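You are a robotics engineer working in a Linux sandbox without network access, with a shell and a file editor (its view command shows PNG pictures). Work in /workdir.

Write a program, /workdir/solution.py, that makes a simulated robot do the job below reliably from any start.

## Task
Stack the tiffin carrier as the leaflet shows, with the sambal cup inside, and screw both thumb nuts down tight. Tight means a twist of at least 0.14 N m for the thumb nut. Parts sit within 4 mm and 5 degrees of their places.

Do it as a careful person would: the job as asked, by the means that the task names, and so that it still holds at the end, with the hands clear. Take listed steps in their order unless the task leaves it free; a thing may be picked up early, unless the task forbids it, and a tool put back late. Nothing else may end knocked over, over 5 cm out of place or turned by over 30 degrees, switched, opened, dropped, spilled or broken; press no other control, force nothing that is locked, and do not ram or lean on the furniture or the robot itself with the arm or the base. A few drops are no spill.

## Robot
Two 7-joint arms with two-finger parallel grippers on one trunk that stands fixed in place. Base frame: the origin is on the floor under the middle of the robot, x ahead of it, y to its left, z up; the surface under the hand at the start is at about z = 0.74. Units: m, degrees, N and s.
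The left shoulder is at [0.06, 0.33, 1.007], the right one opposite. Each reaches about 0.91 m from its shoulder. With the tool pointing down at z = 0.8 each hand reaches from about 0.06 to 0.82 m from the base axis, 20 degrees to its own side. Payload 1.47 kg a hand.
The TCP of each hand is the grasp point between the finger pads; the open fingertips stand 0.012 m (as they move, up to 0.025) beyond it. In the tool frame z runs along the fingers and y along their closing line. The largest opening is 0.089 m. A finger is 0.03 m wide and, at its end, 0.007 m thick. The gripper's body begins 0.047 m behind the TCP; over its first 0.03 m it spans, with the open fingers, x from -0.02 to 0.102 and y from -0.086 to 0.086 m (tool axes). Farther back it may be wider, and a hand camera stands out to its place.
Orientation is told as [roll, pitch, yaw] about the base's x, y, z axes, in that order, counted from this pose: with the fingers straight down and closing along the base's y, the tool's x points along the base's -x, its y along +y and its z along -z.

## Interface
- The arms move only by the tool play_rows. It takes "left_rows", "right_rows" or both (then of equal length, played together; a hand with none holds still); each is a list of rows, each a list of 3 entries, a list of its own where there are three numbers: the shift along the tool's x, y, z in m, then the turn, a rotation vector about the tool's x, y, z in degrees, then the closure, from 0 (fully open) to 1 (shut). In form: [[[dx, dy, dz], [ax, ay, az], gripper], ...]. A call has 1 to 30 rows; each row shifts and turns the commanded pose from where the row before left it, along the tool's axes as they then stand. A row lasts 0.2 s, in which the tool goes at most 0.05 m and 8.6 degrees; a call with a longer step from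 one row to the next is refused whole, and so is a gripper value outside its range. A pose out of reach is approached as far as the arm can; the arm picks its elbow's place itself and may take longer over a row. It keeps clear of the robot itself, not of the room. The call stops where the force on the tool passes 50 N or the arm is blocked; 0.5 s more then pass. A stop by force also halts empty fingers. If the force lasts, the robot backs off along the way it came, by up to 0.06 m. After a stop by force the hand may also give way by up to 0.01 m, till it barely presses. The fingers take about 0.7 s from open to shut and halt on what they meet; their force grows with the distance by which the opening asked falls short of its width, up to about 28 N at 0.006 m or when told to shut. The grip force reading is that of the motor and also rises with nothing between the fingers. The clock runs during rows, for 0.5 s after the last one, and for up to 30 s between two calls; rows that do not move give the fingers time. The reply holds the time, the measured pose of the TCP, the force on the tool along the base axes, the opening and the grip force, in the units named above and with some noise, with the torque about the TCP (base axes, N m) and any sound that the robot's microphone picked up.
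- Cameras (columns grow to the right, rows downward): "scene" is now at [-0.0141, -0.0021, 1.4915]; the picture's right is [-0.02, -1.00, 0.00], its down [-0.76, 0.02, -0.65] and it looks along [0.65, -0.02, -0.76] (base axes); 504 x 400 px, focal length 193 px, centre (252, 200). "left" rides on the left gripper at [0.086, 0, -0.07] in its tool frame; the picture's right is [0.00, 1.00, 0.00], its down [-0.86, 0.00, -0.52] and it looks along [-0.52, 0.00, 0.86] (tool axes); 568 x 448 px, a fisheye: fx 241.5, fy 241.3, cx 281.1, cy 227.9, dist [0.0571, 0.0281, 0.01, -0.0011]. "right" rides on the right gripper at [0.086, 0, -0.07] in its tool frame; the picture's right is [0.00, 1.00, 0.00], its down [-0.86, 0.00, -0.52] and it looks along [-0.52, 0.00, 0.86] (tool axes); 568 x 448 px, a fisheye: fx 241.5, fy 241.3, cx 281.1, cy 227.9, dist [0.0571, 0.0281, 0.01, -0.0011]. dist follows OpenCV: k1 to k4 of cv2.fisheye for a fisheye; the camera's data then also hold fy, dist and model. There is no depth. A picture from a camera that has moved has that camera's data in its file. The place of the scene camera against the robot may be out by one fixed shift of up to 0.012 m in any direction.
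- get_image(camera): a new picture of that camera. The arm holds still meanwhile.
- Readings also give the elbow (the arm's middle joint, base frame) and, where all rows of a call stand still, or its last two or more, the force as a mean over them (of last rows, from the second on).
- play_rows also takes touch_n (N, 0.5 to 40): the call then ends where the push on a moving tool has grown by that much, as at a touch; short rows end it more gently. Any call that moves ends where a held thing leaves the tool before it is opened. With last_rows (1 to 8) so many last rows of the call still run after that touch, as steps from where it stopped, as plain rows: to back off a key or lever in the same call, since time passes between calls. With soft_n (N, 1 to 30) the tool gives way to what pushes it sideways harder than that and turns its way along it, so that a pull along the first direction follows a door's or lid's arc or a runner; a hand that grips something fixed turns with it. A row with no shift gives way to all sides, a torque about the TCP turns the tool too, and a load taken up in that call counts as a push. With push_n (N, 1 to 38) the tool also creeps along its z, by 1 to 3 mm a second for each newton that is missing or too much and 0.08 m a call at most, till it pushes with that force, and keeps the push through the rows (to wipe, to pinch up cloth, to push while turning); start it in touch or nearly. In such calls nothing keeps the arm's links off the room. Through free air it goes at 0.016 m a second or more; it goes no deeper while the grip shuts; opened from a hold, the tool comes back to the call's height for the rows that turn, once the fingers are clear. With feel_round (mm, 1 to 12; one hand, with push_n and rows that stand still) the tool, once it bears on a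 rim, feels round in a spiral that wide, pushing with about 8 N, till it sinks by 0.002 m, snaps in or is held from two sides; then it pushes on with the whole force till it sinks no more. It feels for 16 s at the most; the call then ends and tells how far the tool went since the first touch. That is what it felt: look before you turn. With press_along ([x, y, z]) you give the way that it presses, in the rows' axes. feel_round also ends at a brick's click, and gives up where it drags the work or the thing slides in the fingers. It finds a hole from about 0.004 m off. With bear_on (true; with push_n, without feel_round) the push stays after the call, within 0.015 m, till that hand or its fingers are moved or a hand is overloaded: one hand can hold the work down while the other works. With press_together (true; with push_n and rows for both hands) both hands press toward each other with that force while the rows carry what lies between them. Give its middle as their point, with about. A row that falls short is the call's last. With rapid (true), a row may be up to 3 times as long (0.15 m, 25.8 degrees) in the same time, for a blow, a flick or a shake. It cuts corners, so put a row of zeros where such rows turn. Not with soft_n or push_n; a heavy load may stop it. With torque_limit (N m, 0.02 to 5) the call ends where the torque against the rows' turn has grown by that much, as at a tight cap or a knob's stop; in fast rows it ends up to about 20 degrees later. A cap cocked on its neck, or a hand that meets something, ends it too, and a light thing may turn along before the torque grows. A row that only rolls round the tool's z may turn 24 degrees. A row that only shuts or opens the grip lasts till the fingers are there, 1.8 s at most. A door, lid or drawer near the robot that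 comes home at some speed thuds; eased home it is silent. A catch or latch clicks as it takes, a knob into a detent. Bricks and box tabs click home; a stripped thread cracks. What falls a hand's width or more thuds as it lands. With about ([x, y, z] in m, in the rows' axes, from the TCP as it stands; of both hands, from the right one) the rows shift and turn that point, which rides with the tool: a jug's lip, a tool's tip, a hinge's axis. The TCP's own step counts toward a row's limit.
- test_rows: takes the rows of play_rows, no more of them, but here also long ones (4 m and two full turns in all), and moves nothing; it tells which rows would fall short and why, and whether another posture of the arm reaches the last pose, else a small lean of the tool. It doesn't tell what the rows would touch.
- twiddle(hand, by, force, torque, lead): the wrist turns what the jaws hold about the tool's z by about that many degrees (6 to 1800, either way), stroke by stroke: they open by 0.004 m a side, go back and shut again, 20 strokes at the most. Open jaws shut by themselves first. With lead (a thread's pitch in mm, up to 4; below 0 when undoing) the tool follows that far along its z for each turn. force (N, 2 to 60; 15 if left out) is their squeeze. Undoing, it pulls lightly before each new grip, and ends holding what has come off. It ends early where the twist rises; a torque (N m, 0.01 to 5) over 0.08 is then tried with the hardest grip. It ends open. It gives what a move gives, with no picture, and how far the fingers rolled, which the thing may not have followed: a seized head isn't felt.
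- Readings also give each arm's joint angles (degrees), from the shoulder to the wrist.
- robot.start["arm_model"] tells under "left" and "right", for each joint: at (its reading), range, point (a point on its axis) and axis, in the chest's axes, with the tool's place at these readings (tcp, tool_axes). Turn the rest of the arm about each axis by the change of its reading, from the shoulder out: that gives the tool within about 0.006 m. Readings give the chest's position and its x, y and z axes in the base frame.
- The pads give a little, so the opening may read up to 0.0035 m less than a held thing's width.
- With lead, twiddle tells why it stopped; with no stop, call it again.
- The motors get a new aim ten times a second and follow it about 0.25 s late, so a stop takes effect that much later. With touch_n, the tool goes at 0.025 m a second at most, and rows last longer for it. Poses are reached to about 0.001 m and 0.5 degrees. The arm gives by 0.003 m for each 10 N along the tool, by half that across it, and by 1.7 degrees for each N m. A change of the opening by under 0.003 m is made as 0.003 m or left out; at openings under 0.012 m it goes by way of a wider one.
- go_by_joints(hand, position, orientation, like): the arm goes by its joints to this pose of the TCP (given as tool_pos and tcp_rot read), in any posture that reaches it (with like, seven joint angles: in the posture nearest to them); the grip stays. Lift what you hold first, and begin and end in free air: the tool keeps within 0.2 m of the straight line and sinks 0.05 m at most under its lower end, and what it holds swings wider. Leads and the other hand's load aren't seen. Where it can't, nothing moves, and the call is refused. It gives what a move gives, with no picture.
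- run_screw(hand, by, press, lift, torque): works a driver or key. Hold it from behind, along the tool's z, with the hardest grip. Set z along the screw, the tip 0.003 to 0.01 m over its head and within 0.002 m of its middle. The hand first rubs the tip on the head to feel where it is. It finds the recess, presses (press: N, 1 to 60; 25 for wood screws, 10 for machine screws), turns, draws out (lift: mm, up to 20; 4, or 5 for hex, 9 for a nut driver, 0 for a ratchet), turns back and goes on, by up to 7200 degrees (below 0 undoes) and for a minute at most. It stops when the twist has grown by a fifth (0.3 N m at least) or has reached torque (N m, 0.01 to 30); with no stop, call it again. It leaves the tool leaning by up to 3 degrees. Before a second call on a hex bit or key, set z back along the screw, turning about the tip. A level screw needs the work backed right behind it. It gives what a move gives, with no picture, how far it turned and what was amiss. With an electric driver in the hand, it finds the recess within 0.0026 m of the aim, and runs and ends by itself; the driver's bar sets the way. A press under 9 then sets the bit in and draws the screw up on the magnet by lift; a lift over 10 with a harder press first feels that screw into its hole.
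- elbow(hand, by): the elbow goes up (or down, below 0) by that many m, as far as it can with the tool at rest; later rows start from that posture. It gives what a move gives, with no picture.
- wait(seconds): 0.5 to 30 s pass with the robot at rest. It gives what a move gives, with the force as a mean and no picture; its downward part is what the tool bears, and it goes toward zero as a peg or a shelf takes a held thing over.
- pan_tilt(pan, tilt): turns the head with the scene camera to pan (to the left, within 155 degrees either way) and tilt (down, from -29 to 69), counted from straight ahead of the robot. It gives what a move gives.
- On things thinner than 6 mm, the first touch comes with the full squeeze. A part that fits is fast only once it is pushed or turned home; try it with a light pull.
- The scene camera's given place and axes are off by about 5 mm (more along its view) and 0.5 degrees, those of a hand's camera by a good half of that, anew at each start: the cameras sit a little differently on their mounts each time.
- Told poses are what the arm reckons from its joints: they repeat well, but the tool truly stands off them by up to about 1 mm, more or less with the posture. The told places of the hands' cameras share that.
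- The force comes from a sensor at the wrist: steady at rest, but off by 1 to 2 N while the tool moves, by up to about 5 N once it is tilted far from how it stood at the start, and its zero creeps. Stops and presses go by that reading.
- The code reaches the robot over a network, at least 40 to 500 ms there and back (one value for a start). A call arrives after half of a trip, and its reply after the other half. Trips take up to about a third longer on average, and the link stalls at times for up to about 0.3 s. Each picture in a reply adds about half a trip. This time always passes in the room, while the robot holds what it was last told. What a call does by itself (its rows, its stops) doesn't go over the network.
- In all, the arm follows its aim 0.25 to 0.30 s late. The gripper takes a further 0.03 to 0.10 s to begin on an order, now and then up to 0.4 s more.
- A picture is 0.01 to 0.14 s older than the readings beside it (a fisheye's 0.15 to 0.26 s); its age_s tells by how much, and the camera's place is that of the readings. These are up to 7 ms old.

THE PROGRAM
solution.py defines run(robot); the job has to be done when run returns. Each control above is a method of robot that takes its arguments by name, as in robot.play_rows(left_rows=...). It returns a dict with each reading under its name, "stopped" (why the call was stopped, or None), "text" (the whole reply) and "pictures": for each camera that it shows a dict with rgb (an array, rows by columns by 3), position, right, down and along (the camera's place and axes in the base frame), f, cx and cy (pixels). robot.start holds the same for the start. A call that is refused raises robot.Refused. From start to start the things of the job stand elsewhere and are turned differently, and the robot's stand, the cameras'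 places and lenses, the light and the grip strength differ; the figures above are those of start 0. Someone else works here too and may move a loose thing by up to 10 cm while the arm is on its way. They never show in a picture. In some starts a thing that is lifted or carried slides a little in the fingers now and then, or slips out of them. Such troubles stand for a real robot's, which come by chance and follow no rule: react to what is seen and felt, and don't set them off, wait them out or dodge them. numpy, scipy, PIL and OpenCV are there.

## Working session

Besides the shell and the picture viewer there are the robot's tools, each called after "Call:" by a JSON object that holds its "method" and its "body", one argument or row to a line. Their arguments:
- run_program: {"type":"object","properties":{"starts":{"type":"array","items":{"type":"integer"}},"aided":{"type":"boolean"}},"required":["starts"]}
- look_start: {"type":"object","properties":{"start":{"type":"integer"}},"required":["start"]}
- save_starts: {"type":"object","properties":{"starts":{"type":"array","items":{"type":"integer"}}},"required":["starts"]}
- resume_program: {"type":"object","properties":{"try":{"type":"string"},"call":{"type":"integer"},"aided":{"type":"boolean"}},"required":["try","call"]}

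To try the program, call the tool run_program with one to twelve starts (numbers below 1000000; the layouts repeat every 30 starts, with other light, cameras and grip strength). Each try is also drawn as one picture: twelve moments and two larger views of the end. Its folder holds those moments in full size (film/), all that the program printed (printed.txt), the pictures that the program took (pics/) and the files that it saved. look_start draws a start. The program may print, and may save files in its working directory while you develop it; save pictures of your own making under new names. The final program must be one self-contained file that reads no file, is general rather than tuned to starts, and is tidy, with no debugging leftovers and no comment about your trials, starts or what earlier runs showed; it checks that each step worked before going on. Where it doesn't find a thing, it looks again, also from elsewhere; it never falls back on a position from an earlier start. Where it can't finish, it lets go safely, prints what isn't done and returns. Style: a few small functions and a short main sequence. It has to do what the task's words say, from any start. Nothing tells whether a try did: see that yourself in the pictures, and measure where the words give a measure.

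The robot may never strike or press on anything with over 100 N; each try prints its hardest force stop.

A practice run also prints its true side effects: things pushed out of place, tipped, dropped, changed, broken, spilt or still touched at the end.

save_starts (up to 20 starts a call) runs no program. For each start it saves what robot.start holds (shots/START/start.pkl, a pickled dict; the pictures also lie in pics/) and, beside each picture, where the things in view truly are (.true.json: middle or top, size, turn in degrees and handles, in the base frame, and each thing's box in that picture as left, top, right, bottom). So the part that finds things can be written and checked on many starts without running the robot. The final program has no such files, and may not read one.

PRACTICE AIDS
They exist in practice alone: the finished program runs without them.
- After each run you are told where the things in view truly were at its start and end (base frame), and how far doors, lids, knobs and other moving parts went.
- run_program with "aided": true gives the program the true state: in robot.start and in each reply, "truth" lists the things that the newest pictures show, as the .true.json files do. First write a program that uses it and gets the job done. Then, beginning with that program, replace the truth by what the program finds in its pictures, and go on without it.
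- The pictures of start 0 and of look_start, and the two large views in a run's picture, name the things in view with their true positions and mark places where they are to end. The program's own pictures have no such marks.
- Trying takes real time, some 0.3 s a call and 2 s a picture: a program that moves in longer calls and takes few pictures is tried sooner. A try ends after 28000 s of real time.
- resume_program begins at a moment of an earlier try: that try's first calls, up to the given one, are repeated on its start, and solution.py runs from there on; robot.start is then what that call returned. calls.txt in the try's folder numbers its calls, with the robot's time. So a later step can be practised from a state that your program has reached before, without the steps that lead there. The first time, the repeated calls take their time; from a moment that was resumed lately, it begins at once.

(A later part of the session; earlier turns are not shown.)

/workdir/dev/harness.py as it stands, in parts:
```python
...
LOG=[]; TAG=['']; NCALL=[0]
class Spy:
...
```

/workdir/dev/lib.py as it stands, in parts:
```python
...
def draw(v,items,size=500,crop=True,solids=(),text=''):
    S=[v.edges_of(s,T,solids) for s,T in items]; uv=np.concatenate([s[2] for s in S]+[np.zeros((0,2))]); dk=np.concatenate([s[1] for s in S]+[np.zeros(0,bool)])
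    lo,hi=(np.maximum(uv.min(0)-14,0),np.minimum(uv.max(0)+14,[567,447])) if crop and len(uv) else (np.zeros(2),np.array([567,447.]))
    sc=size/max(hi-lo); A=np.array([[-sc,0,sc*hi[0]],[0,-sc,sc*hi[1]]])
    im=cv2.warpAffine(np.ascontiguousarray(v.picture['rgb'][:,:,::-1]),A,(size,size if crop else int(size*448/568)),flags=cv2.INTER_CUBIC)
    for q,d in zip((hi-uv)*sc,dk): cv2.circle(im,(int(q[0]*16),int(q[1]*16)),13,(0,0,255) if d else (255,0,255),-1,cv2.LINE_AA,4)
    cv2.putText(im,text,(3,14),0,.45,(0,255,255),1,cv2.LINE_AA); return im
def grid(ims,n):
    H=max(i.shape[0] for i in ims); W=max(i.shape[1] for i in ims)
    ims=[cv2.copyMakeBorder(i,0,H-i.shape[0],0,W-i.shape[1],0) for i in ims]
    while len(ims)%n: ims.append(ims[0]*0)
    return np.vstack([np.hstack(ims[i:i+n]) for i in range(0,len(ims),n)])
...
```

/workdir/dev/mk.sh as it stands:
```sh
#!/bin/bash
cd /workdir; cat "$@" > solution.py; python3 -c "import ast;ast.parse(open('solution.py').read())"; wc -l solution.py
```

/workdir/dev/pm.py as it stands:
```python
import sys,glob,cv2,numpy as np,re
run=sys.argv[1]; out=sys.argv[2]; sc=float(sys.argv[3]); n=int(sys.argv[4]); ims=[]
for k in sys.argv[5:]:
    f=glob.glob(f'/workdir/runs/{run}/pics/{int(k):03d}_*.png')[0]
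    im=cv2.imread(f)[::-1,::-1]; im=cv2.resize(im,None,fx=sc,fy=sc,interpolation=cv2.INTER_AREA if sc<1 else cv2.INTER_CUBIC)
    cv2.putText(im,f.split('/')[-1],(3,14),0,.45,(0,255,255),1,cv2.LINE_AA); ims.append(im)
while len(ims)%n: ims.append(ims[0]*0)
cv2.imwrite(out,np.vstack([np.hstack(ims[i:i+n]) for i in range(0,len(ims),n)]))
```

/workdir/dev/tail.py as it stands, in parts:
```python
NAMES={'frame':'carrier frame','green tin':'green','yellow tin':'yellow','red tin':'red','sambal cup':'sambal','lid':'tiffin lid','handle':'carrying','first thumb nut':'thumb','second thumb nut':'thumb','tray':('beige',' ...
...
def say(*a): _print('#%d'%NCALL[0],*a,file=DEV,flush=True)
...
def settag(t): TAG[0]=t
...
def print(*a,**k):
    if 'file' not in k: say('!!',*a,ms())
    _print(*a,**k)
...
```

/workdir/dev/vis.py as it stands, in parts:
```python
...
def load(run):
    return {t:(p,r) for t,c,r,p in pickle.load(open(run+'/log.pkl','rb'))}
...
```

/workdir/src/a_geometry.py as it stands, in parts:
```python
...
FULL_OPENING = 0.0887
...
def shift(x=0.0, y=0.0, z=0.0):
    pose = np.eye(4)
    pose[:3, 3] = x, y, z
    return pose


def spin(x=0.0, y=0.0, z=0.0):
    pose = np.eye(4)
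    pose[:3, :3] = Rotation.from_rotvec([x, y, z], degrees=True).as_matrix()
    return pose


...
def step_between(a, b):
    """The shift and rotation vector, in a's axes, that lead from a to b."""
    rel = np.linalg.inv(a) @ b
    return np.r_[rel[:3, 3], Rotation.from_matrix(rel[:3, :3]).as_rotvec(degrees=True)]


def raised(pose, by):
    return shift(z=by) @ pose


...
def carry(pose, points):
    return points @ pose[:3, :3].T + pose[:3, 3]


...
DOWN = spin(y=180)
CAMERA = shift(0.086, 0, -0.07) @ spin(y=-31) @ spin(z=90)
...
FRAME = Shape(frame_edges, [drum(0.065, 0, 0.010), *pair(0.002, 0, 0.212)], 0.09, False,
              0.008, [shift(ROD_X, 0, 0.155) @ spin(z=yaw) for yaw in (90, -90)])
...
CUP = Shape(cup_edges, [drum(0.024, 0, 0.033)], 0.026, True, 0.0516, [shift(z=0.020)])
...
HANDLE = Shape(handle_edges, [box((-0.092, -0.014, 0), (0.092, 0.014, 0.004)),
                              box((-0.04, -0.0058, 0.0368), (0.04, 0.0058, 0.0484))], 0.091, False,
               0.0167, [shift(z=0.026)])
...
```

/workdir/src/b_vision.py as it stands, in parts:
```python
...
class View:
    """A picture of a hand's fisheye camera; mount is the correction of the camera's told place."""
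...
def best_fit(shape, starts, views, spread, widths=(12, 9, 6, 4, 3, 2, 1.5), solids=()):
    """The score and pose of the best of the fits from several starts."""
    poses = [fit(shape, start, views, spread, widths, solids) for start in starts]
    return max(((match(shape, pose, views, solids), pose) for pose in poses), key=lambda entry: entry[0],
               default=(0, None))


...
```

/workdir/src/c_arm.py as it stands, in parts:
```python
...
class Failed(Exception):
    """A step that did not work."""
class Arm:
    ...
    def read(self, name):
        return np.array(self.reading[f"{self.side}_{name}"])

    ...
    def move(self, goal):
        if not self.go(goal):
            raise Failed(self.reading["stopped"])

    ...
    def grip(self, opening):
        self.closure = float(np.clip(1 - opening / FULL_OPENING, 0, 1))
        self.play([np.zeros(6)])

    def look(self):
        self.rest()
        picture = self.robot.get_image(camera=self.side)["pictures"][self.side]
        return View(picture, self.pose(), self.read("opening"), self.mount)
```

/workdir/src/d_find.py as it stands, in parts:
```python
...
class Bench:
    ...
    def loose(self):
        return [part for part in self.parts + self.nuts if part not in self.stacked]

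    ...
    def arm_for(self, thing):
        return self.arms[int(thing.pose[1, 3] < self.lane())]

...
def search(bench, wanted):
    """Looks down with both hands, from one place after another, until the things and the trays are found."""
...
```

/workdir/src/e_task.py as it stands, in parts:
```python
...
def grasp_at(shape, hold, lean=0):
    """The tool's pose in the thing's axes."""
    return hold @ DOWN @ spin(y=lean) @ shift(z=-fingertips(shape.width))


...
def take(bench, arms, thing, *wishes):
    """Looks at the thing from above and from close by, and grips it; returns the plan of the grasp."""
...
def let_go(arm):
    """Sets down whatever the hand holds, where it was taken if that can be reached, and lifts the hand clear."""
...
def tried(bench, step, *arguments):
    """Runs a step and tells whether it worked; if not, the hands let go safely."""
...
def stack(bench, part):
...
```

View /workdir/view/a.png

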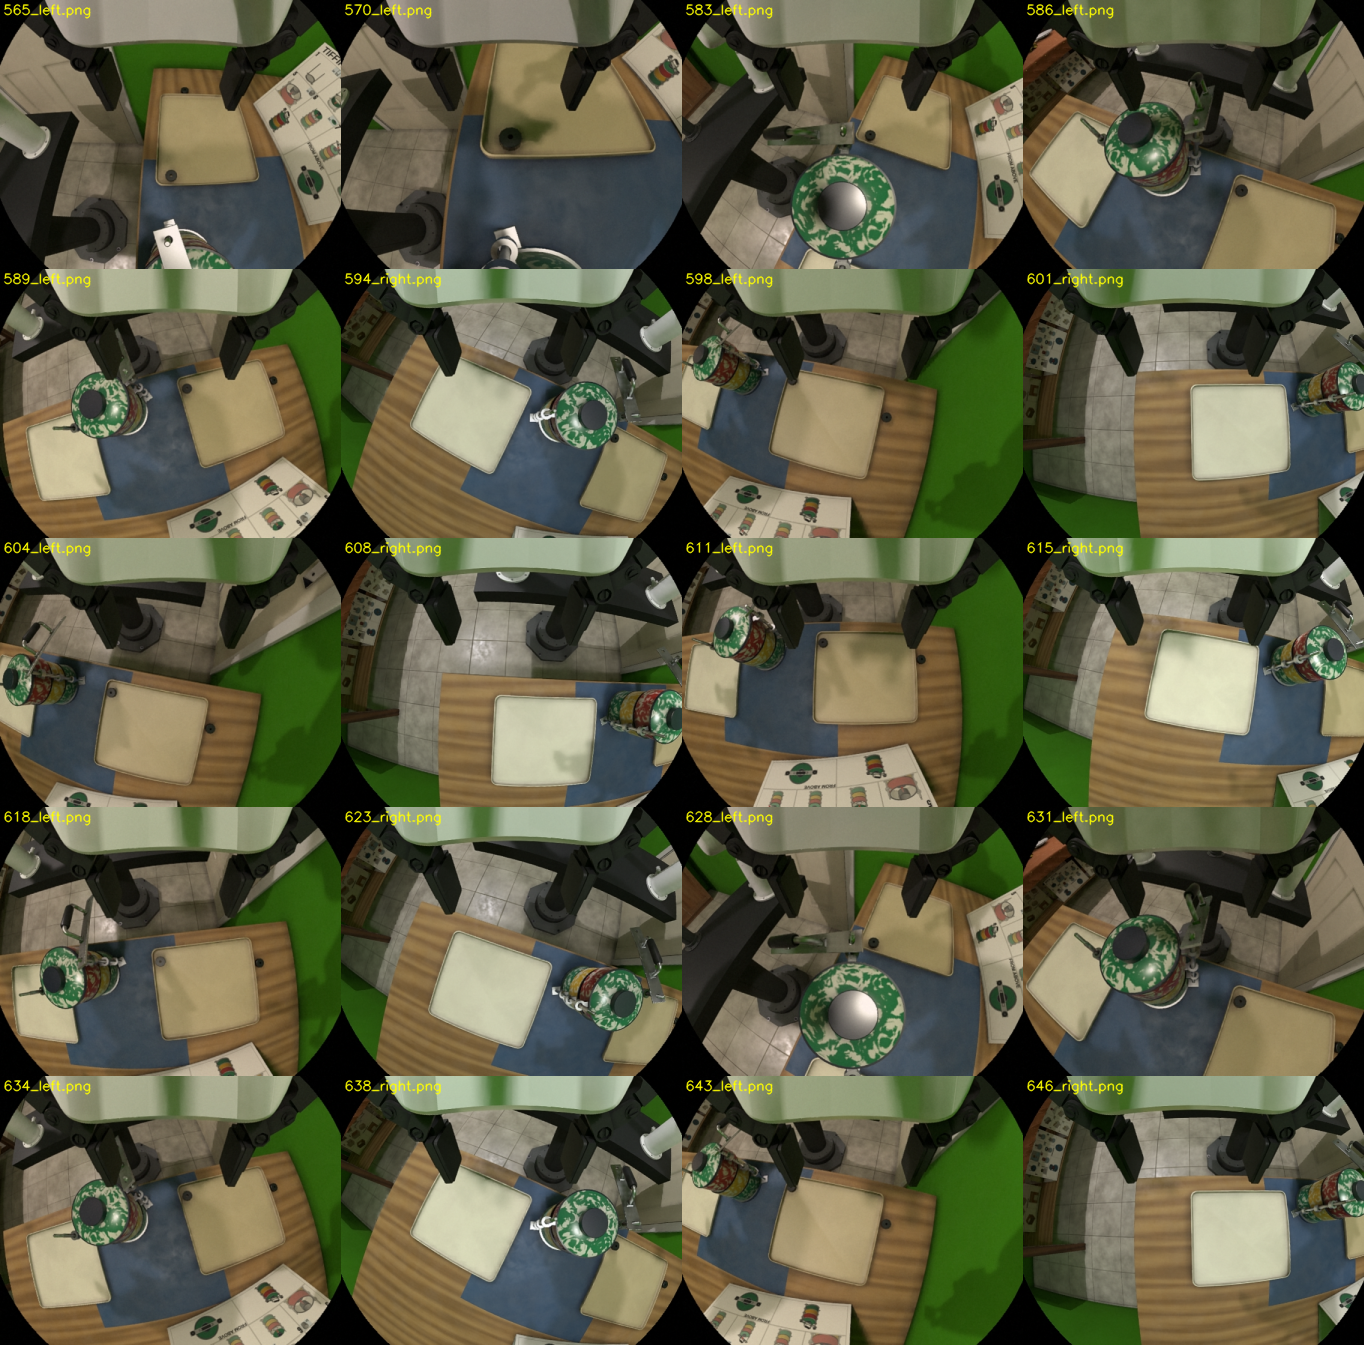

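```bash
cd /workdir && ls runs/034_start1013/pics/*.png | sed 's/.*\///;s/.png//' | sort -n | awk -F_ '$1>260' | tr '\n' ' '; python3 dev/pm.py 034_start1013 view/a.png 0.6 4 $(ls runs/034_start1013/pics/*.png | sed 's/.*\///;s/.png//' | sort -n | awk -F_ '$1>296 {print $1}' | head -16); sed -n 262,300p runs/034_start1013/calls.txt | tr '\n' ';'; grep -l "left the tool" runs/*/printed.txt | wc -l; grep -H -A1 "left the tool" runs/*/printed.txt | cut -c1-170 | head -60
```

```text
263_right 266_right 270_right 280_right 285_right 298_right 301_right 304_right 309_right 318_right 327_right 330_right 334_left 338_right 341_left 344_right 348_right 352_right 365_right 369_right 373_left 377_right 381_left 385_right 389_right 392_right 397_left 401_right 404_right 408_right 423_right 426_right 430_left 434_right 437_left 440_right 443_right 447_right 453_right 456_right 460_left 464_right 468_left 472_right 262 450.1 s play_rows;263 451.3 s wait;264 451.6 s get_image;265 458.2 s go_by_joints;266 459.5 s wait;267 459.7 s get_image;268 462.1 s go_by_joints;269 463.9 s play_rows;270 465.2 s wait;271 465.4 s get_image;272 467.5 s play_rows;273 468.5 s play_rows;274 469.8 s wait;275 470.8 s play_rows;276 473.3 s play_rows;277 474.7 s play_rows;278 475.7 s play_rows;279 476.9 s wait;280 477.2 s get_image;281 479.2 s play_rows;282 480.6 s play_rows;283 482.0 s play_rows;284 483.6 s play_rows;285 486.4 s go_by_joints;286 487.4 s play_rows;287 488.6 s wait;288 488.9 s get_image;289 493.1 s play_rows;290 494.4 s wait;291 494.6 s get_image;292 502.3 s go_by_joints;293 503.9 s go_by_joints;294 505.1 s wait;295 505.4 s get_image;296 513.3 s go_by_joints;297 514.5 s wait;298 514.8 s get_image;299 522.9 s go_by_joints;300 524.1 s wait;5
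runs/013_start21/printed.txt:stack: stopped in row 4 (left hand): the held thing left the tool; the commanded pose is now the measured one
runs/013_start21/printed.txt-stack: the second thumb nut is not where it was seen
--
runs/027_start210/printed.txt:Trouble: stopped in row 5 (right hand): the held thing left the tool; the commanded pose is now the measured one
runs/027_start210/printed.txt-Trouble: the handle does not sit in its place
--
runs/027_start211/printed.txt:Trouble: stopped in row 5 (right hand): the held thing left the tool; the commanded pose is now the measured one
runs/027_start211/printed.txt-Trouble: the lid does not sit in its place
--
runs/033_start1002/printed.txt:Trouble: stopped in row 6 (right hand): the held thing left the tool; the commanded pose is now the measured one
runs/033_start1002/printed.txt-Trouble: the handle does not sit in its place
--
runs/034_start1013/printed.txt:Trouble: stopped in row 4 (right hand): the held thing left the tool; the commanded pose is now the measured one
runs/034_start1013/printed.txt-Trouble: the handle does not sit in its place
```

View /workdir/view/a.png

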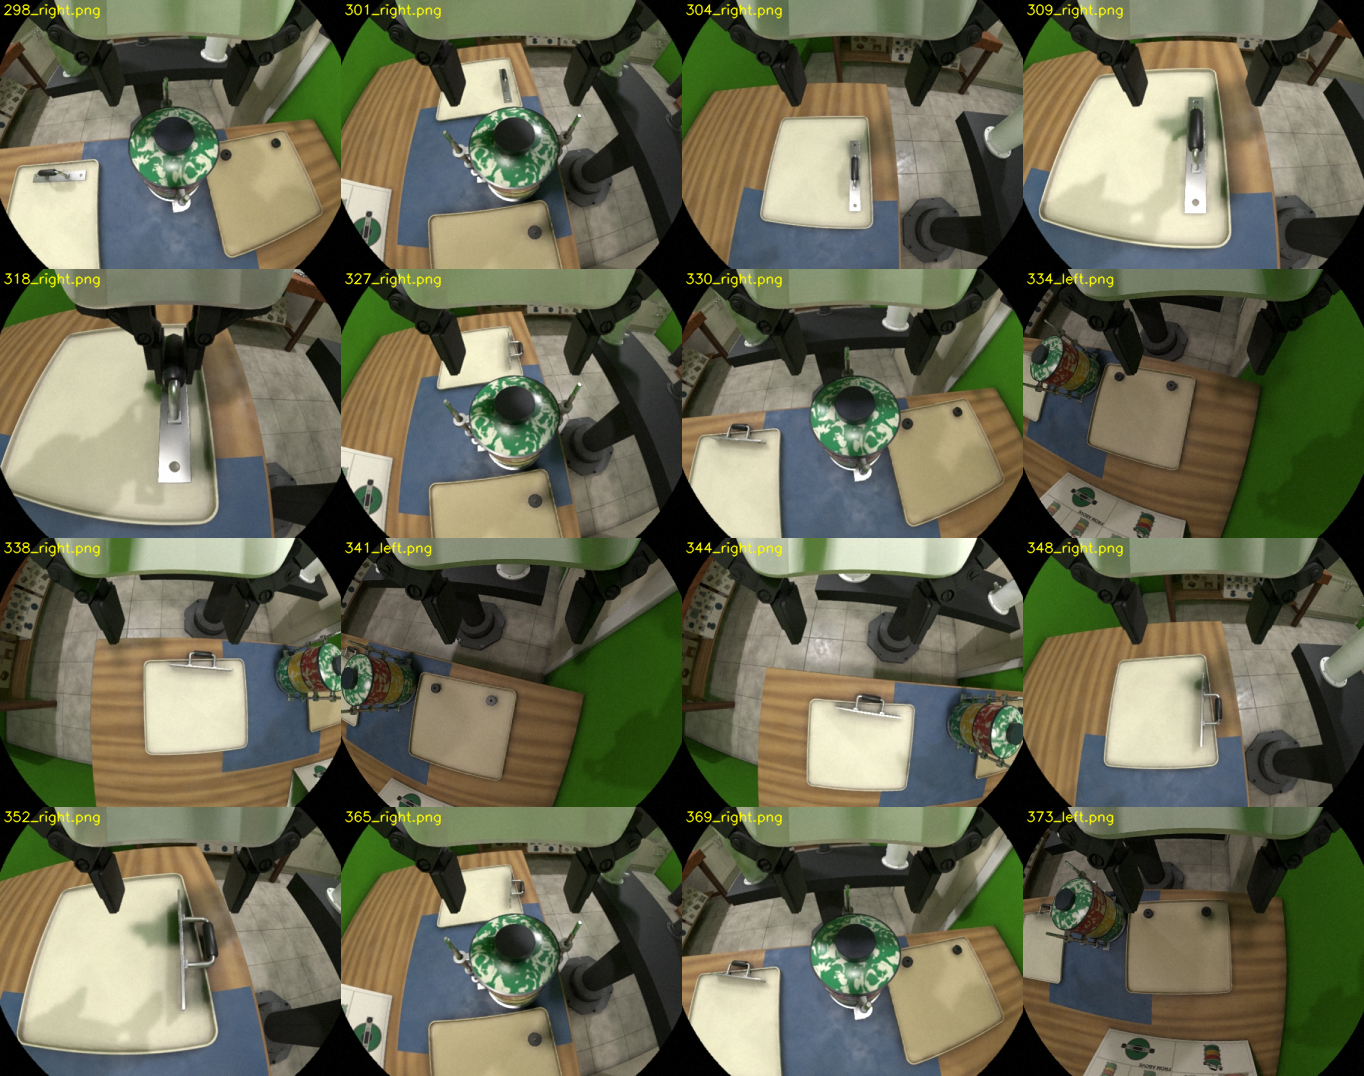

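```bash
cd /workdir && cat > dev/stop_handle.py <<'E'

def assemble(bench):
    if not any(tried(bench, prepare) for _ in range(3)):
        raise Failed("the parts are not ready to be stacked")
    for part in bench.parts:
        stack(bench, part)
    stack(bench, bench.nuts[0])
_Spy=Spy.__getattr__
def _lim(s,n):
    if NCALL[0]>560: raise SystemExit
    return _Spy(s,n)
Spy.__getattr__=_lim
E
dev/mk.sh src/*.py dev/harness.py dev/stop_handle.py dev/tail.py; cat dev/res262.py; python3 - <<'E'
import pickle,numpy as np
np.set_printoptions(precision=4,suppress=True)
st=pickle.load(open('/workdir/shots/0/start.pkl','rb'))
for j in st['arm_model']['right'].get('joints',st['arm_model']['right']) if isinstance(st['arm_model']['right'],dict) else st['arm_model']['right']: print(j)
E
```

```text
1153 solution.py
def assemble(bench):
    import re
    for a,m in zip(bench.arms,MOUNTS): a.mount[:]=np.array(m)/MM
    bench.frame.pose=shift(.551,.058,.74)@spin(z=155); bench.stacked=list(bench.parts); bench.frame.shape=assembly(bench.stacked)
    for p in bench.parts: p.pose=bench.seat(p)
    nut=bench.nuts[0]; nut.pose=shift(.546,.22,.744); bench.nuts[1].pose=shift(.531,.39,.744)
    say(shows_seated(bench,bench.arms[0],nut)); tried(bench,screw_down,nut)
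    say([t for t in SPY[0].truth if 'nut' in t['name']])
MOUNTS=[[2.56, -1.17, 6.42, -0.11, 0.37, 0.22], [1.59, -1.67, 3.56, -0.08, -0.05, -0.07]]
at
range
point
axis
slides
tcp
tool_axes
```

Call:
{"method": "run_program", "body": {
  "starts": [1014],
  "aided": true
}}

```text
start 1014: the program ran to its end; ended at 743 s after 381 calls; force stops 0; side effects: none; picture: runs/035_start1014/film.png
truly, at the start (base frame, m): carrier frame middle [0.634, 0.068, 0.847], turned 98.0 degrees; green tiffin tin middle [0.672, -0.272, 0.773], turned 0.0 degrees; yellow tiffin tin middle [0.665, 0.445, 0.773], turned 0.0 degrees; red tiffin tin middle [0.665, 0.295, 0.773], turned 0.0 degrees; sambal cup middle [0.545, 0.37, 0.761], turned 180.0 degrees; tiffin lid middle [0.697, -0.129, 0.76], turned -180.0 degrees; carrying handle middle [0.553, -0.243, 0.769], turned 87.0 degrees; thumb nut middle [0.579, 0.539, 0.748], turned 39.0 degrees; thumb nut middle [0.533, 0.243, 0.752], turned -98.0 degrees; cream tray middle [0.642, -0.204, 0.747], turned -90.0 degrees; beige tray middle [0.63, 0.37, 0.747], turned -90.0 degrees
truly, at the end (base frame, m): carrier frame middle [0.573, 0.063, 0.847], turned 96.0 degrees; green tiffin tin middle [0.574, 0.064, 0.774], turned 96.0 degrees; yellow tiffin tin middle [0.574, 0.063, 0.826], turned -84.0 degrees; red tiffin tin middle [0.574, 0.063, 0.878], turned -84.0 degrees; tiffin lid middle [0.574, 0.063, 0.917], turned -144.0 degrees; carrying handle middle [0.574, 0.064, 0.958], turned 96.0 degrees; thumb nut middle [0.565, 0.141, 0.952], turned -103.0 degrees; thumb nut middle [0.533, 0.243, 0.752], turned -98.0 degrees; beige tray middle [0.63, 0.37, 0.747], turned -90.0 degrees; cream tray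 middle [0.642, -0.204, 0.747], turned -90.0 degrees
truly, parts that move: hall door lever turns from 0 (shut) to 40 (open) degrees: -0 at the start, -0 to -0 on the way, -0 at the end
Trouble: the sambal cup is not where it was seen
Trouble: the sambal cup does not sit in its place
Not done: put on the second thumb nut, tighten the first thumb nut, tighten the second thumb nut
```

```bash
cd /workdir && cut -c1-200 runs/035_start1014/dev.txt | grep -v "hue\|found" | tail -42; grep "cal " runs/035_start1014/dev.txt; python3 - <<'E'
import pickle,numpy as np
st=pickle.load(open('/workdir/shots/0/start.pkl','rb'))
print(st['arm_model']['right']['range'],st['arm_model']['left']['range'])
E
```

```text
#182 !! Trouble: the sambal cup is not where it was seen [0.16]
#190  inspect 35insp left (573.5 62.7 740.0 y96.1 t0.0) err(0.5 -0.3 0.0 y0.1) [0.63, 0.63]
#190 !! Trouble: the sambal cup does not sit in its place [0.19]
#205  see sambal cup 40take (621.0 398.7 744.0 y-0.0 t0.0) err(1.0 -0.3 0.0 y0.0) [0.75]
#209  see sambal cup 41take (621.0 398.9 744.0 y-0.0 t0.0) err(1.0 -0.1 0.0 y0.0) [0.89]
#215  took sambal cup left (0.0 -0.0 42.2 y180.0 t0.0) 0.0516
#218  inhand 42hand [-1.   0.9 -0.7  0.2  0.1  0. ] err(-0.9 -0.1 -0.2 y0.0) [0.76]
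#223  inhand 43hand [-0.1  0.  -0.   0.   0.1  0. ] err(-0.4 0.2 -1.0 y0.0) [0.79]
#227  lower True [-0.3  0.3 -0.9  0.  -0.2 -0.2] [ 0.5 -0.5  0.5]
#238  inspect 45insp left (573.5 63.0 740.0 y96.1 t0.0) err(0.5 -0.0 0.0 y0.1) [0.63, 0.63]
#238 seated sambal cup [-0.2  0.2 -1.   0.7  0.3 -0. ] [0.74] t 480.4
#246  inspect 47insp right (573.5 62.6 740.0 y95.8 t0.0) err(0.5 -0.4 0.0 y-0.2) [0.64, 0.42]
#249  see lid 48take (697.5 -128.7 744.0 y-0.2 t0.0) err(0.5 0.3 0.0 y0.0) [0.74]
#253  see lid 49take (697.5 -129.1 744.0 y-0.2 t0.0) err(0.5 -0.1 0.0 y0.0) [0.62]
#259  took lid right (0.0 0.0 43.5 y-150.0 t0.0) 0.0497
#262  inhand 50hand [-0.7  0.1 -0.7  0.  -0.1  0. ] err(-0.3 -0.2 -0.6 y0.0) [0.49]
#267  inhand 51hand [0.1 0.1 0.2 0.  0.3 0. ] err(0.2 -0.3 -0.3 y0.0) [0.56]
#271  lower True [ 0.8 -0.3 -0.6 -0.   0.2  0.3] [0.  0.  0.2]
#282  inspect 53insp right (573.4 62.8 740.0 y95.9 t0.0) err(0.4 -0.2 0.0 y-0.1) [0.39, 0.5]
#282 seated lid [-0.  -0.9 -0.7 -0.1  0.  -0. ] [0.66] t 562.4
#285  see handle 54take (553.4 -243.3 744.0 y86.4 t0.0) err(0.4 -0.3 0.0 y-0.6) [0.77]
#289  see handle 55take (553.1 -243.5 744.0 y86.3 t0.0) err(0.1 -0.5 0.0 y-0.7) [0.83]
#294  took handle right (0.0 -0.0 51.0 y180.0 t0.0) 0.0168
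#297  inhand 56hand [ 0.  -0.  -2.3  0.4  0.7 -0.3] err(-0.4 -0.6 -2.6 y0.1) [0.71]
#302  inhand 57hand [-0.2  2.4  0.8  2.5  0.5  0.6] err(-1.1 -0.5 1.6 y0.4) [0.66]
#308  lower True [ 0.6 -0.6  1.2 -0.   0.1  0. ] [ 0.6 -0.1  1.3]
#318  inspect 59insp right (573.6 62.6 740.0 y96.0 t0.0) err(0.6 -0.4 0.0 y-0.0) [0.29, 0.56]
#318 seated handle [ 0.6  0.   0.  -0.2 -0.  -0.3] [0.67] t 624.6
#326  inspect 61insp left (573.5 62.8 740.0 y95.2 t0.0) err(0.5 -0.2 0.0 y-0.8) [0.48, 0.39]
#329  see first thumb nut 62take (579.1 539.2 740.0 y-0.2 t0.0) err(0.1 0.2 0.0 y0.0) [0.73]
#333  see first thumb nut 63take (579.0 538.8 740.0 y-0.2 t0.0) err(0.0 -0.2 0.0 y0.0) [0.76]
#339  took first thumb nut left (0.0 5.0 29.7 y-90.0 t0.0) 0.0276
#342  inhand 64hand [ 0.  -0.4 -1.   0.6 -0.2 -0. ] err(-0.0 -0.5 -1.7 y0.0) [0.68]
#347  inhand 65hand [-0.   0.2  0.1  0.5  0.  -0. ] err(0.3 0.3 -0.5 y0.0) [0.73]
#354  lower False [ 0.3 -0.3 22.6 -0.1  0.2 -0.4] [-0.2 -0.3  0. ]
#356  inhand 66hand [ 0.1  1.5  1.5 -0.4 -0.1  0. ] err(1.0 -2.0 2.6 y0.0) [0.72]
#363  lower False [-0.3 -0.2 22.5 -0.  -0.1 -0.2] [0.1 0.  0. ]
#365  inhand 67hand [ 0.   0.   0.1 -0.2 -0.1 -0. ] err(1.1 -1.7 1.8 y0.0) [0.71]
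#370  lower True [ 0.5 -0.1  0.2  0.   0.2 -0.2] [-0.2 -0.3  0.4]
#380  inspect 69insp left (573.8 62.4 740.0 y96.1 t0.0) err(0.8 -0.6 0.0 y0.1) [0.45, 0.51]
#380 seated first thumb nut [-0.  -0.2 -1.  -3.3  0.9  0. ] [0.65] t 733.5
#381 !! Not done: put on the second thumb nut, tighten the first thumb nut, tighten the second thumb nut []
#49 cal left [-1.35  1.46 -4.72 -0.37  0.14  0.11] (572.3 61.7 739.9 y96.2 t0.0) err(0.3 -0.3 -0.1 y0.2) [0.39, 0.42, 0.42]
#60 cal right [-1.61 -0.14 -1.14 -0.26 -0.   -0.07] (572.2 61.9 740.0 y96.1 t0.0) err(0.2 -0.1 -0.0 y0.1) [0.47, 0.7, 0.69]
[[-175.0, 175.0], [-116.0, 118.0], [-175.0, 175.0], [-3.0, 181.0], [-175.0, 175.0], [-95.0, 178.0], [-175.0, 175.0]] [[-175.0, 175.0], [-116.0, 118.0], [-175.0, 175.0], [-3.0, 181.0], [-175.0, 175.0], [-95.0, 178.0], [-175.0, 175.0]]
```

```bash
cd /workdir && cat > dev/pl.py <<'E'
exec(open('/workdir/dev/lib.py').read())
def pv(run,k,mount,opening=0.0887):
    f=glob.glob(f'/workdir/runs/{run}/pics/{int(k):03d}_*.png')[0]
    p=json.load(open(f[:-4]+'.json')); p['rgb']=cv2.imread(f)[:,:,::-1].copy()
    C=np.eye(4); C[:3,3]=p['position']; C[:3,:3]=Rotation.from_matrix(np.array([p['right'],p['down'],p['along']]).T).as_matrix()
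    T=C@np.linalg.inv(CAMERA); v=View(p,T,opening,np.array(mount,float)/[1e3,1e3,1e3,1,1,1]); v.tool=T; v.tag=f.split('/')[-1]; return v
MM=[1e3,1e3,1e3,1,1,1]
E
echo ok
```

```text
ok
```

```bash
cd /workdir && cat > dev/t42.py <<'E'
exec(open('/workdir/dev/pl.py').read())
exec(open('/workdir/src/c_arm.py').read()); exec(open('/workdir/src/d_find.py').read()); exec(open('/workdir/src/e_task.py').read())
R='034_start1014'; m=[-1.61,-0.14,-1.14,-0.26,0,-0.07]
V=[pv(R,k,m) for k in (302,305)]
F=best_fit(FRAME,[shift(.573,.063,.74)@spin(z=y) for y in (90,96,102)],V,[.005,.005,0,0,0,3]); print(F[0],P(F[1]))
seat=F[1]@shift(0,0,.1927)
held=np.linalg.inv(grasp_at(HANDLE,HANDLE.holds[0])); ims=[]
for k in (322,327,336,345,352,360,368,377,385,392,401,411):
    v=pv(R,k,m,0.0167); tool=v.tool
    if k==322 : held=max((np.linalg.inv(grasp_at(HANDLE,t@HANDLE.holds[0])) for t in HANDLE.turns),key=lambda h:h[0,0])
    slides=[tool@shift(x,0,z)@held for x in (0,-.005,.005) for z in (0,.006)]
    sc,pose=best_fit(HANDLE,slides,[v],[.004,.002,.004,2,1.5,3])
    held=np.linalg.inv(tool)@pose
    s=min((seat@t for t in HANDLE.turns),key=lambda s:abs(step_between(s,pose)[5]))
    bar=carry(held,np.array([0,0,.0426]))
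    print(k,'%.2f'%sc,'tool',P(tool),'held',(step_between(DOWN if held[0,0]<0 else spin(x=180),held)*MM).round(1),'bar',(bar*1e3).round(1),'vs seat',(step_between(s,pose)*MM).round(1))
    ims.append(draw(v,[(HANDLE,pose)],440,text=v.tag))
cv2.imwrite('view/a.png',grid(ims[:8],4))
E
python3 dev/t42.py
```

```text
0.20885000906653092 (571.7 63.1 740.0 y99.9 t0.0)
322 0.66 tool (553.4 -242.7 825.9 y-93.7 t0.2) held [ -0.9   0.2 -50.5  -0.8   0.9  -0.6] bar [-0.3 -0.8  7.9] vs seat [-299.1   71.2 -157.3   -0.6    1.1  -14.3]
327 0.60 tool (572.6 64.3 1022.6 y-79.8 t0.2) held [ -0.8  -3.3 -54.2  -3.7   0.   -0.8] bar [-0.8  0.6 11.7] vs seat [ 0.3 -4.3 35.7 -3.6 -0.2 -0.5]
336 0.62 tool (573.6 63.6 1023.9 y-79.4 t3.9) held [ -3.3  -5.5 -57.2  -7.1   0.1  -0.6] bar [-3.2  0.3 14.9] vs seat [-3.3 -3.5 33.8 -3.1  0.3  0.1]
345 0.65 tool (570.7 66.4 1007.8 y-79.7 t7.2) held [ -4.9  -7.8 -58.4 -10.3   1.1  -0.2] bar [-4.   0.2 16.5] vs seat [-1.3 -0.1 16.1 -3.1  0.9  0.2]
352 0.60 tool (571.0 63.5 993.0 y-79.9 t9.5) held [ -4.2  -8.9 -56.8 -11.6   1.8  -0. ] bar [-2.8  0.3 15.1] vs seat [-2.7  1.2  2.7 -2.1  0.8  0.2]
360 0.66 tool (569.8 61.6 995.8 y-80.1 t9.6) held [ -3.9  -9.7 -55.8 -12.6   2.9   0.3] bar [-1.9  0.4 14.2] vs seat [-4.4  2.   6.5 -3.   2.   0.4]
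368 0.58 tool (567.1 58.7 990.2 y-80.2 t11.0) held [ -2.1 -11.1 -52.8 -14.4   2.3  -0.6] bar [-0.3  0.5 11.6] vs seat [-5.1  4.5  3.6 -3.5  1.8 -0.6]
377 0.60 tool (564.8 56.4 991.9 y-80.3 t11.5) held [ -1.8 -11.9 -52.9 -15.5   2.4  -0.5] bar [-0.   0.5 11.9] vs seat [-6.9  6.9  5.  -4.   2.  -0.5]
385 0.61 tool (563.4 55.5 992.7 y-80.3 t11.6) held [ -1.8 -12.1 -54.3 -15.9   1.2  -0.5] bar [-0.9  0.5 13.3] vs seat [-7.8  8.5  4.4 -4.3  1.1 -0.7]
392 0.63 tool (562.0 54.2 996.4 y-80.3 t11.8) held [ -1.8 -12.4 -54.2 -16.3   0.3  -0.4] bar [-1.5  0.4 13.3] vs seat [-8.8 10.   8.2 -4.6  0.2 -0.6]
401 0.60 tool (560.9 53.5 997.3 y-80.4 t11.9) held [ -1.7 -12.3 -55.  -16.4  -0.2  -0.6] bar [-1.8  0.3 14.1] vs seat [-9.3 11.6  8.2 -4.4 -0.1 -0.8]
411 0.54 tool (558.7 53.3 997.0 y-80.4 t12.3) held [ -1.5 -12.6 -55.3 -16.7  -0.9  -0.6] bar [-2.1  0.3 14.5] vs seat [-9.2 14.   7.6 -4.4 -0.6 -1. ]
```

View /workdir/view/a.png

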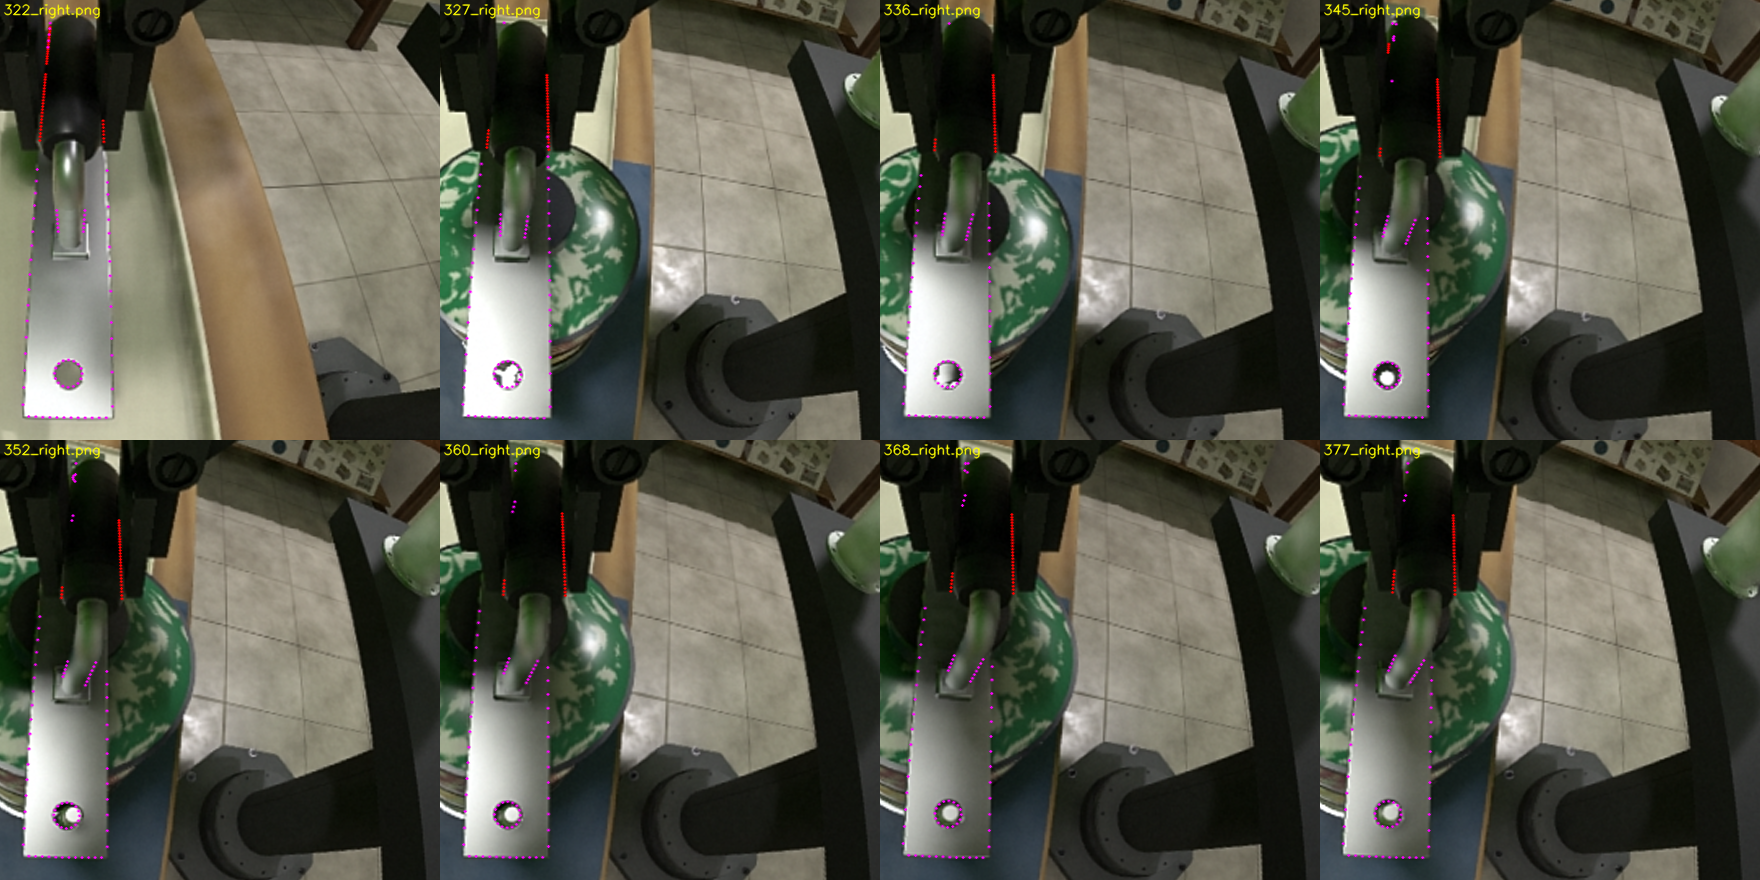

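```bash
cd /workdir && for r in 027_start210 027_start211; do echo == $r; grep -B4 -A16 "left the tool" runs/$r/dev.txt | grep -v "tray\|hue" | cut -c1-150; grep -B2 -A2 "left the tool" runs/$r/trace.txt | cut -c1-260; done; ls runs/013_start21; grep -B3 -A6 "left the tool" runs/013_start21/printed.txt | cut -c1-200; python3 - <<'E'
import json
print(json.load(open('/workdir/shots/0/pics/000_scene.true.json')).__repr__()[:900])
E
```

```text
== 027_start210
#245  see handle 44take (507.3 -348.3 744.0 y94.7 t0.0) err(0.3 -0.3 0.0 y-0.3) [0.75]
#249  see handle 45take (507.1 -347.5 744.0 y94.8 t0.0) err(0.1 0.5 0.0 y-0.2) [0.83]
#255  took handle right (-0.0 0.0 51.0 y-0.0 t0.0) 0.0167
#258  inhand 46hand [-0.4 -0.3 -2.3 -0.2 -0.7  0.4] err(-0.7 0.3 -2.0 y0.2) [0.73]
#259 !! Trouble: stopped in row 5 (right hand): the held thing left the tool; the commanded pose is now the measured one []
#269  inspect 48insp right (553.7 -73.0 740.0 y47.2 t0.0) err(-0.3 0.0 0.0 y0.2) [0.46, 0.29]
#269 !! Trouble: the handle does not sit in its place [-0.06]
#283  found frame (553.7 -73.0 740.0 y47.2 t0.0) err(-0.3 0.0 0.0 y0.2)
#283  found handle (499.8 -351.1 740.8 y91.7 t0.0) err(-0.2 -2.1 -3.2 y-0.3)
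#283  found first thumb nut (464.4 289.5 741.7 y-0.0 t0.0) err(0.4 -0.5 -2.3 y0.0)
#283  found second thumb nut (471.7 119.3 742.2 y-0.0 t0.0) err(0.7 -0.7 -1.8 y0.0)
#286  see handle 53take (500.2 -349.7 744.0 y91.6 t0.0) err(0.2 -0.7 0.0 y-0.4) [0.73]
#290  see handle 54take (500.1 -349.1 744.0 y91.6 t0.0) err(0.1 -0.1 0.0 y-0.4) [0.8]
#296  took handle right (-0.0 0.0 51.0 y-0.0 t0.0) 0.0163
#299  inhand 55hand [ 0.   0.2 -1.4 -0.3 -0.7 -0. ] err(0.1 0.8 -2.0 y-0.4) [0.72]
#304  inhand 56hand [-0.4 -0.  -2.8  0.1  1.9  0. ] err(0.2 -0.0 -2.8 y0.3) [0.62]
#308  lower True [-0.9 -0.3 -3.3  0.   0.3 -0.4] [-0.7  0.   0.4]
#318  inspect 58insp right (553.8 -73.3 740.0 y47.1 t0.0) err(-0.2 -0.3 0.0 y0.1) [0.28, 0.45]
#318 seated handle [ 1.3  0.3 -1.1 -0.2  0.4 -0.5] [0.66] t 573.9
257 wait r n=0 {'seconds': 0.5} t=443.2 p=[0.5074, -0.3474, 0.8248] r=[-0.2, -0.1, 95.1] F=[-0.4, -0.6, -1.1] T=[0.05, -0.06, -0.01] o=0.0167 g=27.9 J=[-4.9, 8.5, 2.6, 132.5, -0.4, 38.8, 82.9] e=[0.155, -0.3359, 1.2891] 
258 get_image {'camera': 'right'}
259 play_rows r n=6 {} t=445.9 p=[0.5065, -0.3476, 0.9838] r=[-0.2, -0.1, 95.1] F=[-0.3, -0.1, -0.5] T=[-0.03, -0.05, -0.02] o=0.0 g=17.1 J=[-4.7, -5.1, 2.3, 119.8, 0.4, 65.0, 82.3] e=[0.0859, -0.3302, 1.303] stopped in row 5 (right hand): the held thing left 
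      | right joints allow a turn about the tool's z of: [90.0, -260.0] | heard: thud | stopped in row 5 (right hand): the held thing left the tool; the commanded pose is now the measured one
260 play_rows r n=1 {} t=447.0 p=[0.5066, -0.3476, 0.9838] r=[-0.2, -0.1, 95.2] F=[-0.6, -0.1, -0.1] T=[-0.02, -0.1, -0.02] o=0.03 g=0.0 J=[-4.8, -5.1, 2.4, 119.8, 0.4, 65.0, 82.3] e=[0.0871, -0.3299, 1.303] 
      | right joints allow a turn about the tool's z of: [90.0, -260.0]
== 027_start211
#243  see lid 46take (648.0 -276.6 744.0 y4.1 t0.0) err(-0.0 0.4 0.0 y0.0) [0.69]
#247  see lid 47take (648.6 -276.6 744.0 y4.1 t0.0) err(0.6 0.4 0.0 y0.0) [0.73]
#253  took lid right (0.0 -0.0 43.5 y180.0 t0.0) 0.0501
#256  inhand 48hand [-1.   0.  -1.3 -0.   0.1  0. ] err(0.2 -0.5 -1.5 y0.0) [0.55]
#257 !! Trouble: stopped in row 5 (right hand): the held thing left the tool; the commanded pose is now the measured one []
#267  inspect 50insp right (573.3 -52.1 740.0 y48.0 t0.0) err(0.3 -0.1 0.0 y0.0) [0.58, 0.37]
#267 !! Trouble: the lid does not sit in its place [0.35]
#274  found frame (573.3 -52.1 740.0 y48.0 t0.0) err(0.3 -0.1 0.0 y0.0)
#274  found lid (646.1 -276.6 743.9 y-0.0 t0.0) err(1.1 -0.6 -0.1 y0.0)
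#274  found handle (503.1 -341.8 740.3 y94.0 t0.0) err(0.1 1.2 -3.7 y-0.0)
#274  found first thumb nut (475.1 297.0 742.8 y-0.0 t0.0) err(-0.9 0.0 -1.2 y0.0)
#274  found second thumb nut (474.3 126.3 742.2 y-0.0 t0.0) err(-0.7 -0.7 -1.8 y0.0)
#277  see lid 53take (645.8 -276.1 744.0 y4.1 t0.0) err(0.8 -0.1 0.0 y0.0) [0.68]
#281  see lid 54take (645.9 -276.1 744.0 y4.1 t0.0) err(0.9 -0.1 0.0 y0.0) [0.71]
#287  took lid right (0.0 -0.0 43.5 y180.0 t0.0) 0.0501
#290  inhand 55hand [-0.9 -0.2 -1.2 -0.2  0.1 -0. ] err(-0.2 -0.4 -1.1 y0.0) [0.57]
#295  inhand 56hand [ 0.1 -0.  -0.   0.1 -0.1  0. ] err(0.2 -0.5 -0.7 y0.0) [0.51]
#299  lower True [ 0.6 -0.7 -1.3 -0.2 -0.2  0.1] [ 0.1 -0.4  0.1]
#310  inspect 58insp right (573.1 -52.3 740.0 y48.1 t0.0) err(0.1 -0.3 0.0 y0.1) [0.42, 0.5]
255 wait r n=0 {'seconds': 0.5} t=487.8 p=[0.6482, -0.2764, 0.817] r=[-0.2, 0.0, -176.1] F=[-0.2, 0.1, -1.1] T=[-0.02, -0.04, 0.0] o=0.0501 g=24.7 J=[17.8, 33.7, -14.9, 97.2, 10.9, 50.6, -5.6] e=[0.259, -0.2799, 1.223] 
256 get_image {'camera': 'right'}
257 play_rows r n=6 {} t=490.5 p=[0.6485, -0.2763, 0.9668] r=[-0.2, 0.4, -176.1] F=[-0.5, 0.1, 0.1] T=[-0.01, -0.06, 0.0] o=0.0 g=20.6 J=[17.8, 24.2, -16.0, 86.0, 7.1, 70.4, -3.1] e=[0.2231, -0.2929, 1.2539] stopped in row 5 (right hand): the held thing left t
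      | right joints allow a turn about the tool's z of: [190.0, -180.0] | stopped in row 5 (right hand): the held thing left the tool; the commanded pose is now the measured one
258 play_rows r n=1 {} t=491.7 p=[0.6484, -0.2764, 0.9669] r=[-0.2, 0.2, -176.1] F=[-0.4, 0.1, -0.1] T=[-0.01, -0.06, 0.01] o=0.03 g=0.0 J=[17.8, 24.3, -16.0, 85.9, 7.1, 70.6, -3.1] e=[0.2229, -0.293, 1.2531] 
      | right joints allow a turn about the tool's z of: [190.0, -180.0]
calls.txt
dev.txt
film
film.png
log.pkl
pics
printed.txt
solution.py
trace.txt
stack: stopped in row 4 (left hand): the held thing left the tool; the commanded pose is now the measured one
stack: the second thumb nut is not where it was seen
stack: the second thumb nut is not where it was seen
stack: the second thumb nut is not where it was seen
Not done: the second thumb nut is not where it was seen
{'time_s': 0.0, 'things': [{'name': 'carrier frame', 'centre': [0.552, -0.076, 0.847], 'size': [0.18, 0.132, 0.213], 'yaw': -154.0, 'tilt': 0, 'foot_top_z': [0.74, 0.953], 'box': [252, 170, 280, 229]}, {'name': 'green tiffin tin', 'centre': [0.639, -0.425, 0.773], 'size': [0.176, 0.125, 0.058], 'yaw': 5.0, 'tilt': 0, 'foot_top_z': [0.744, 0.802], 'box': [321, 179, 350, 207]}, {'name': 'yellow tiffin tin', 'centre': [0.594, 0.285, 0.773], 'size': [0.176, 0.125, 0.058], 'yaw': 2.0, 'tilt': 0, 'foot_top_z': [0.744, 0.802], 'box': [176, 195, 205, 217]}, {'name': 'red tiffin tin', 'centre': [0.601, 0.135, 0.773], 'size': [0.176, 0.125, 0.058], 'yaw': 2.0, 'tilt': 0, 'foot_top_z': [0.744, 0.802], 'box': [208, 186, 235, 215]}, {'name': 'sambal cup', 'centre': [0.478, 0.205, 0.761], 'size': [0.052, 0.052, 0.034], 'yaw': -178.0, 'tilt': 0, 'foot_top_z': [0.744, 0.778], 'box': [198, 218, 210, 231]
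```

```bash
cd /workdir && cat > dev/drop.py <<'E'

def tinfo(part):
    L=[t for t in SPY[0].truth or [] if t['name'].startswith(NAMES[part.name])]
    return min(L,key=lambda t:np.hypot(*(np.array(t['centre'][:2])-part.pose[:2,3]))) if L else None
def drop(bench,part,k):
    arm=bench.arm_for(part)
    take(bench,[arm],part,[part.pose],0.06,(0,8,16))
    arm.move(raised(arm.pose(),0.03))
    step=step_between(arm.pose(),raised(arm.pose(),0.035))
    c=float(1-(part.shape.width+0.012)/FULL_OPENING)
    rows=[[list(map(float,step[:3])),[0,0,0],1.0 if i<1+k%2 else c] for i in range(6)]
    arm.load=None; arm.closure=c
    arm.reading=arm.robot.play_rows(**{arm.side+'_rows':rows})
    arm.grip(FULL_OPENING); arm.reading=arm.robot.wait(seconds=2); settag('drop'); arm.look()
    t=tinfo(part)
    if t is None: say('DROP',part.name,'gone'); return False
    say('DROP',part.name,LOG[-1],'moved',(np.array(t['centre'][:2])-part.pose[:2,3]).round(3),'tilt',t['tilt'],t['foot_top_z'],t['yaw'])
    part.pose=shift(*t['centre'][:2],t['foot_top_z'][0])@spin(z=t['yaw'])
    return t['tilt']<5
def assemble(bench):
    search(bench,[bench.frame]+bench.loose())
    for part in [bench.parts[5],bench.parts[3],*bench.nuts,bench.parts[4],bench.parts[2]]:
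        for k in range(5 if part.shape in (HANDLE,CUP) else 2):
            try:
                if not drop(bench,part,k): break
            except Failed as e:
                say('DROP fail',part.name,e); [let_go(a) for a in bench.arms]; break
    tried(bench,search,bench.loose())
E
dev/mk.sh src/*.py dev/harness.py dev/drop.py dev/tail.py
```

```text
1169 solution.py
```

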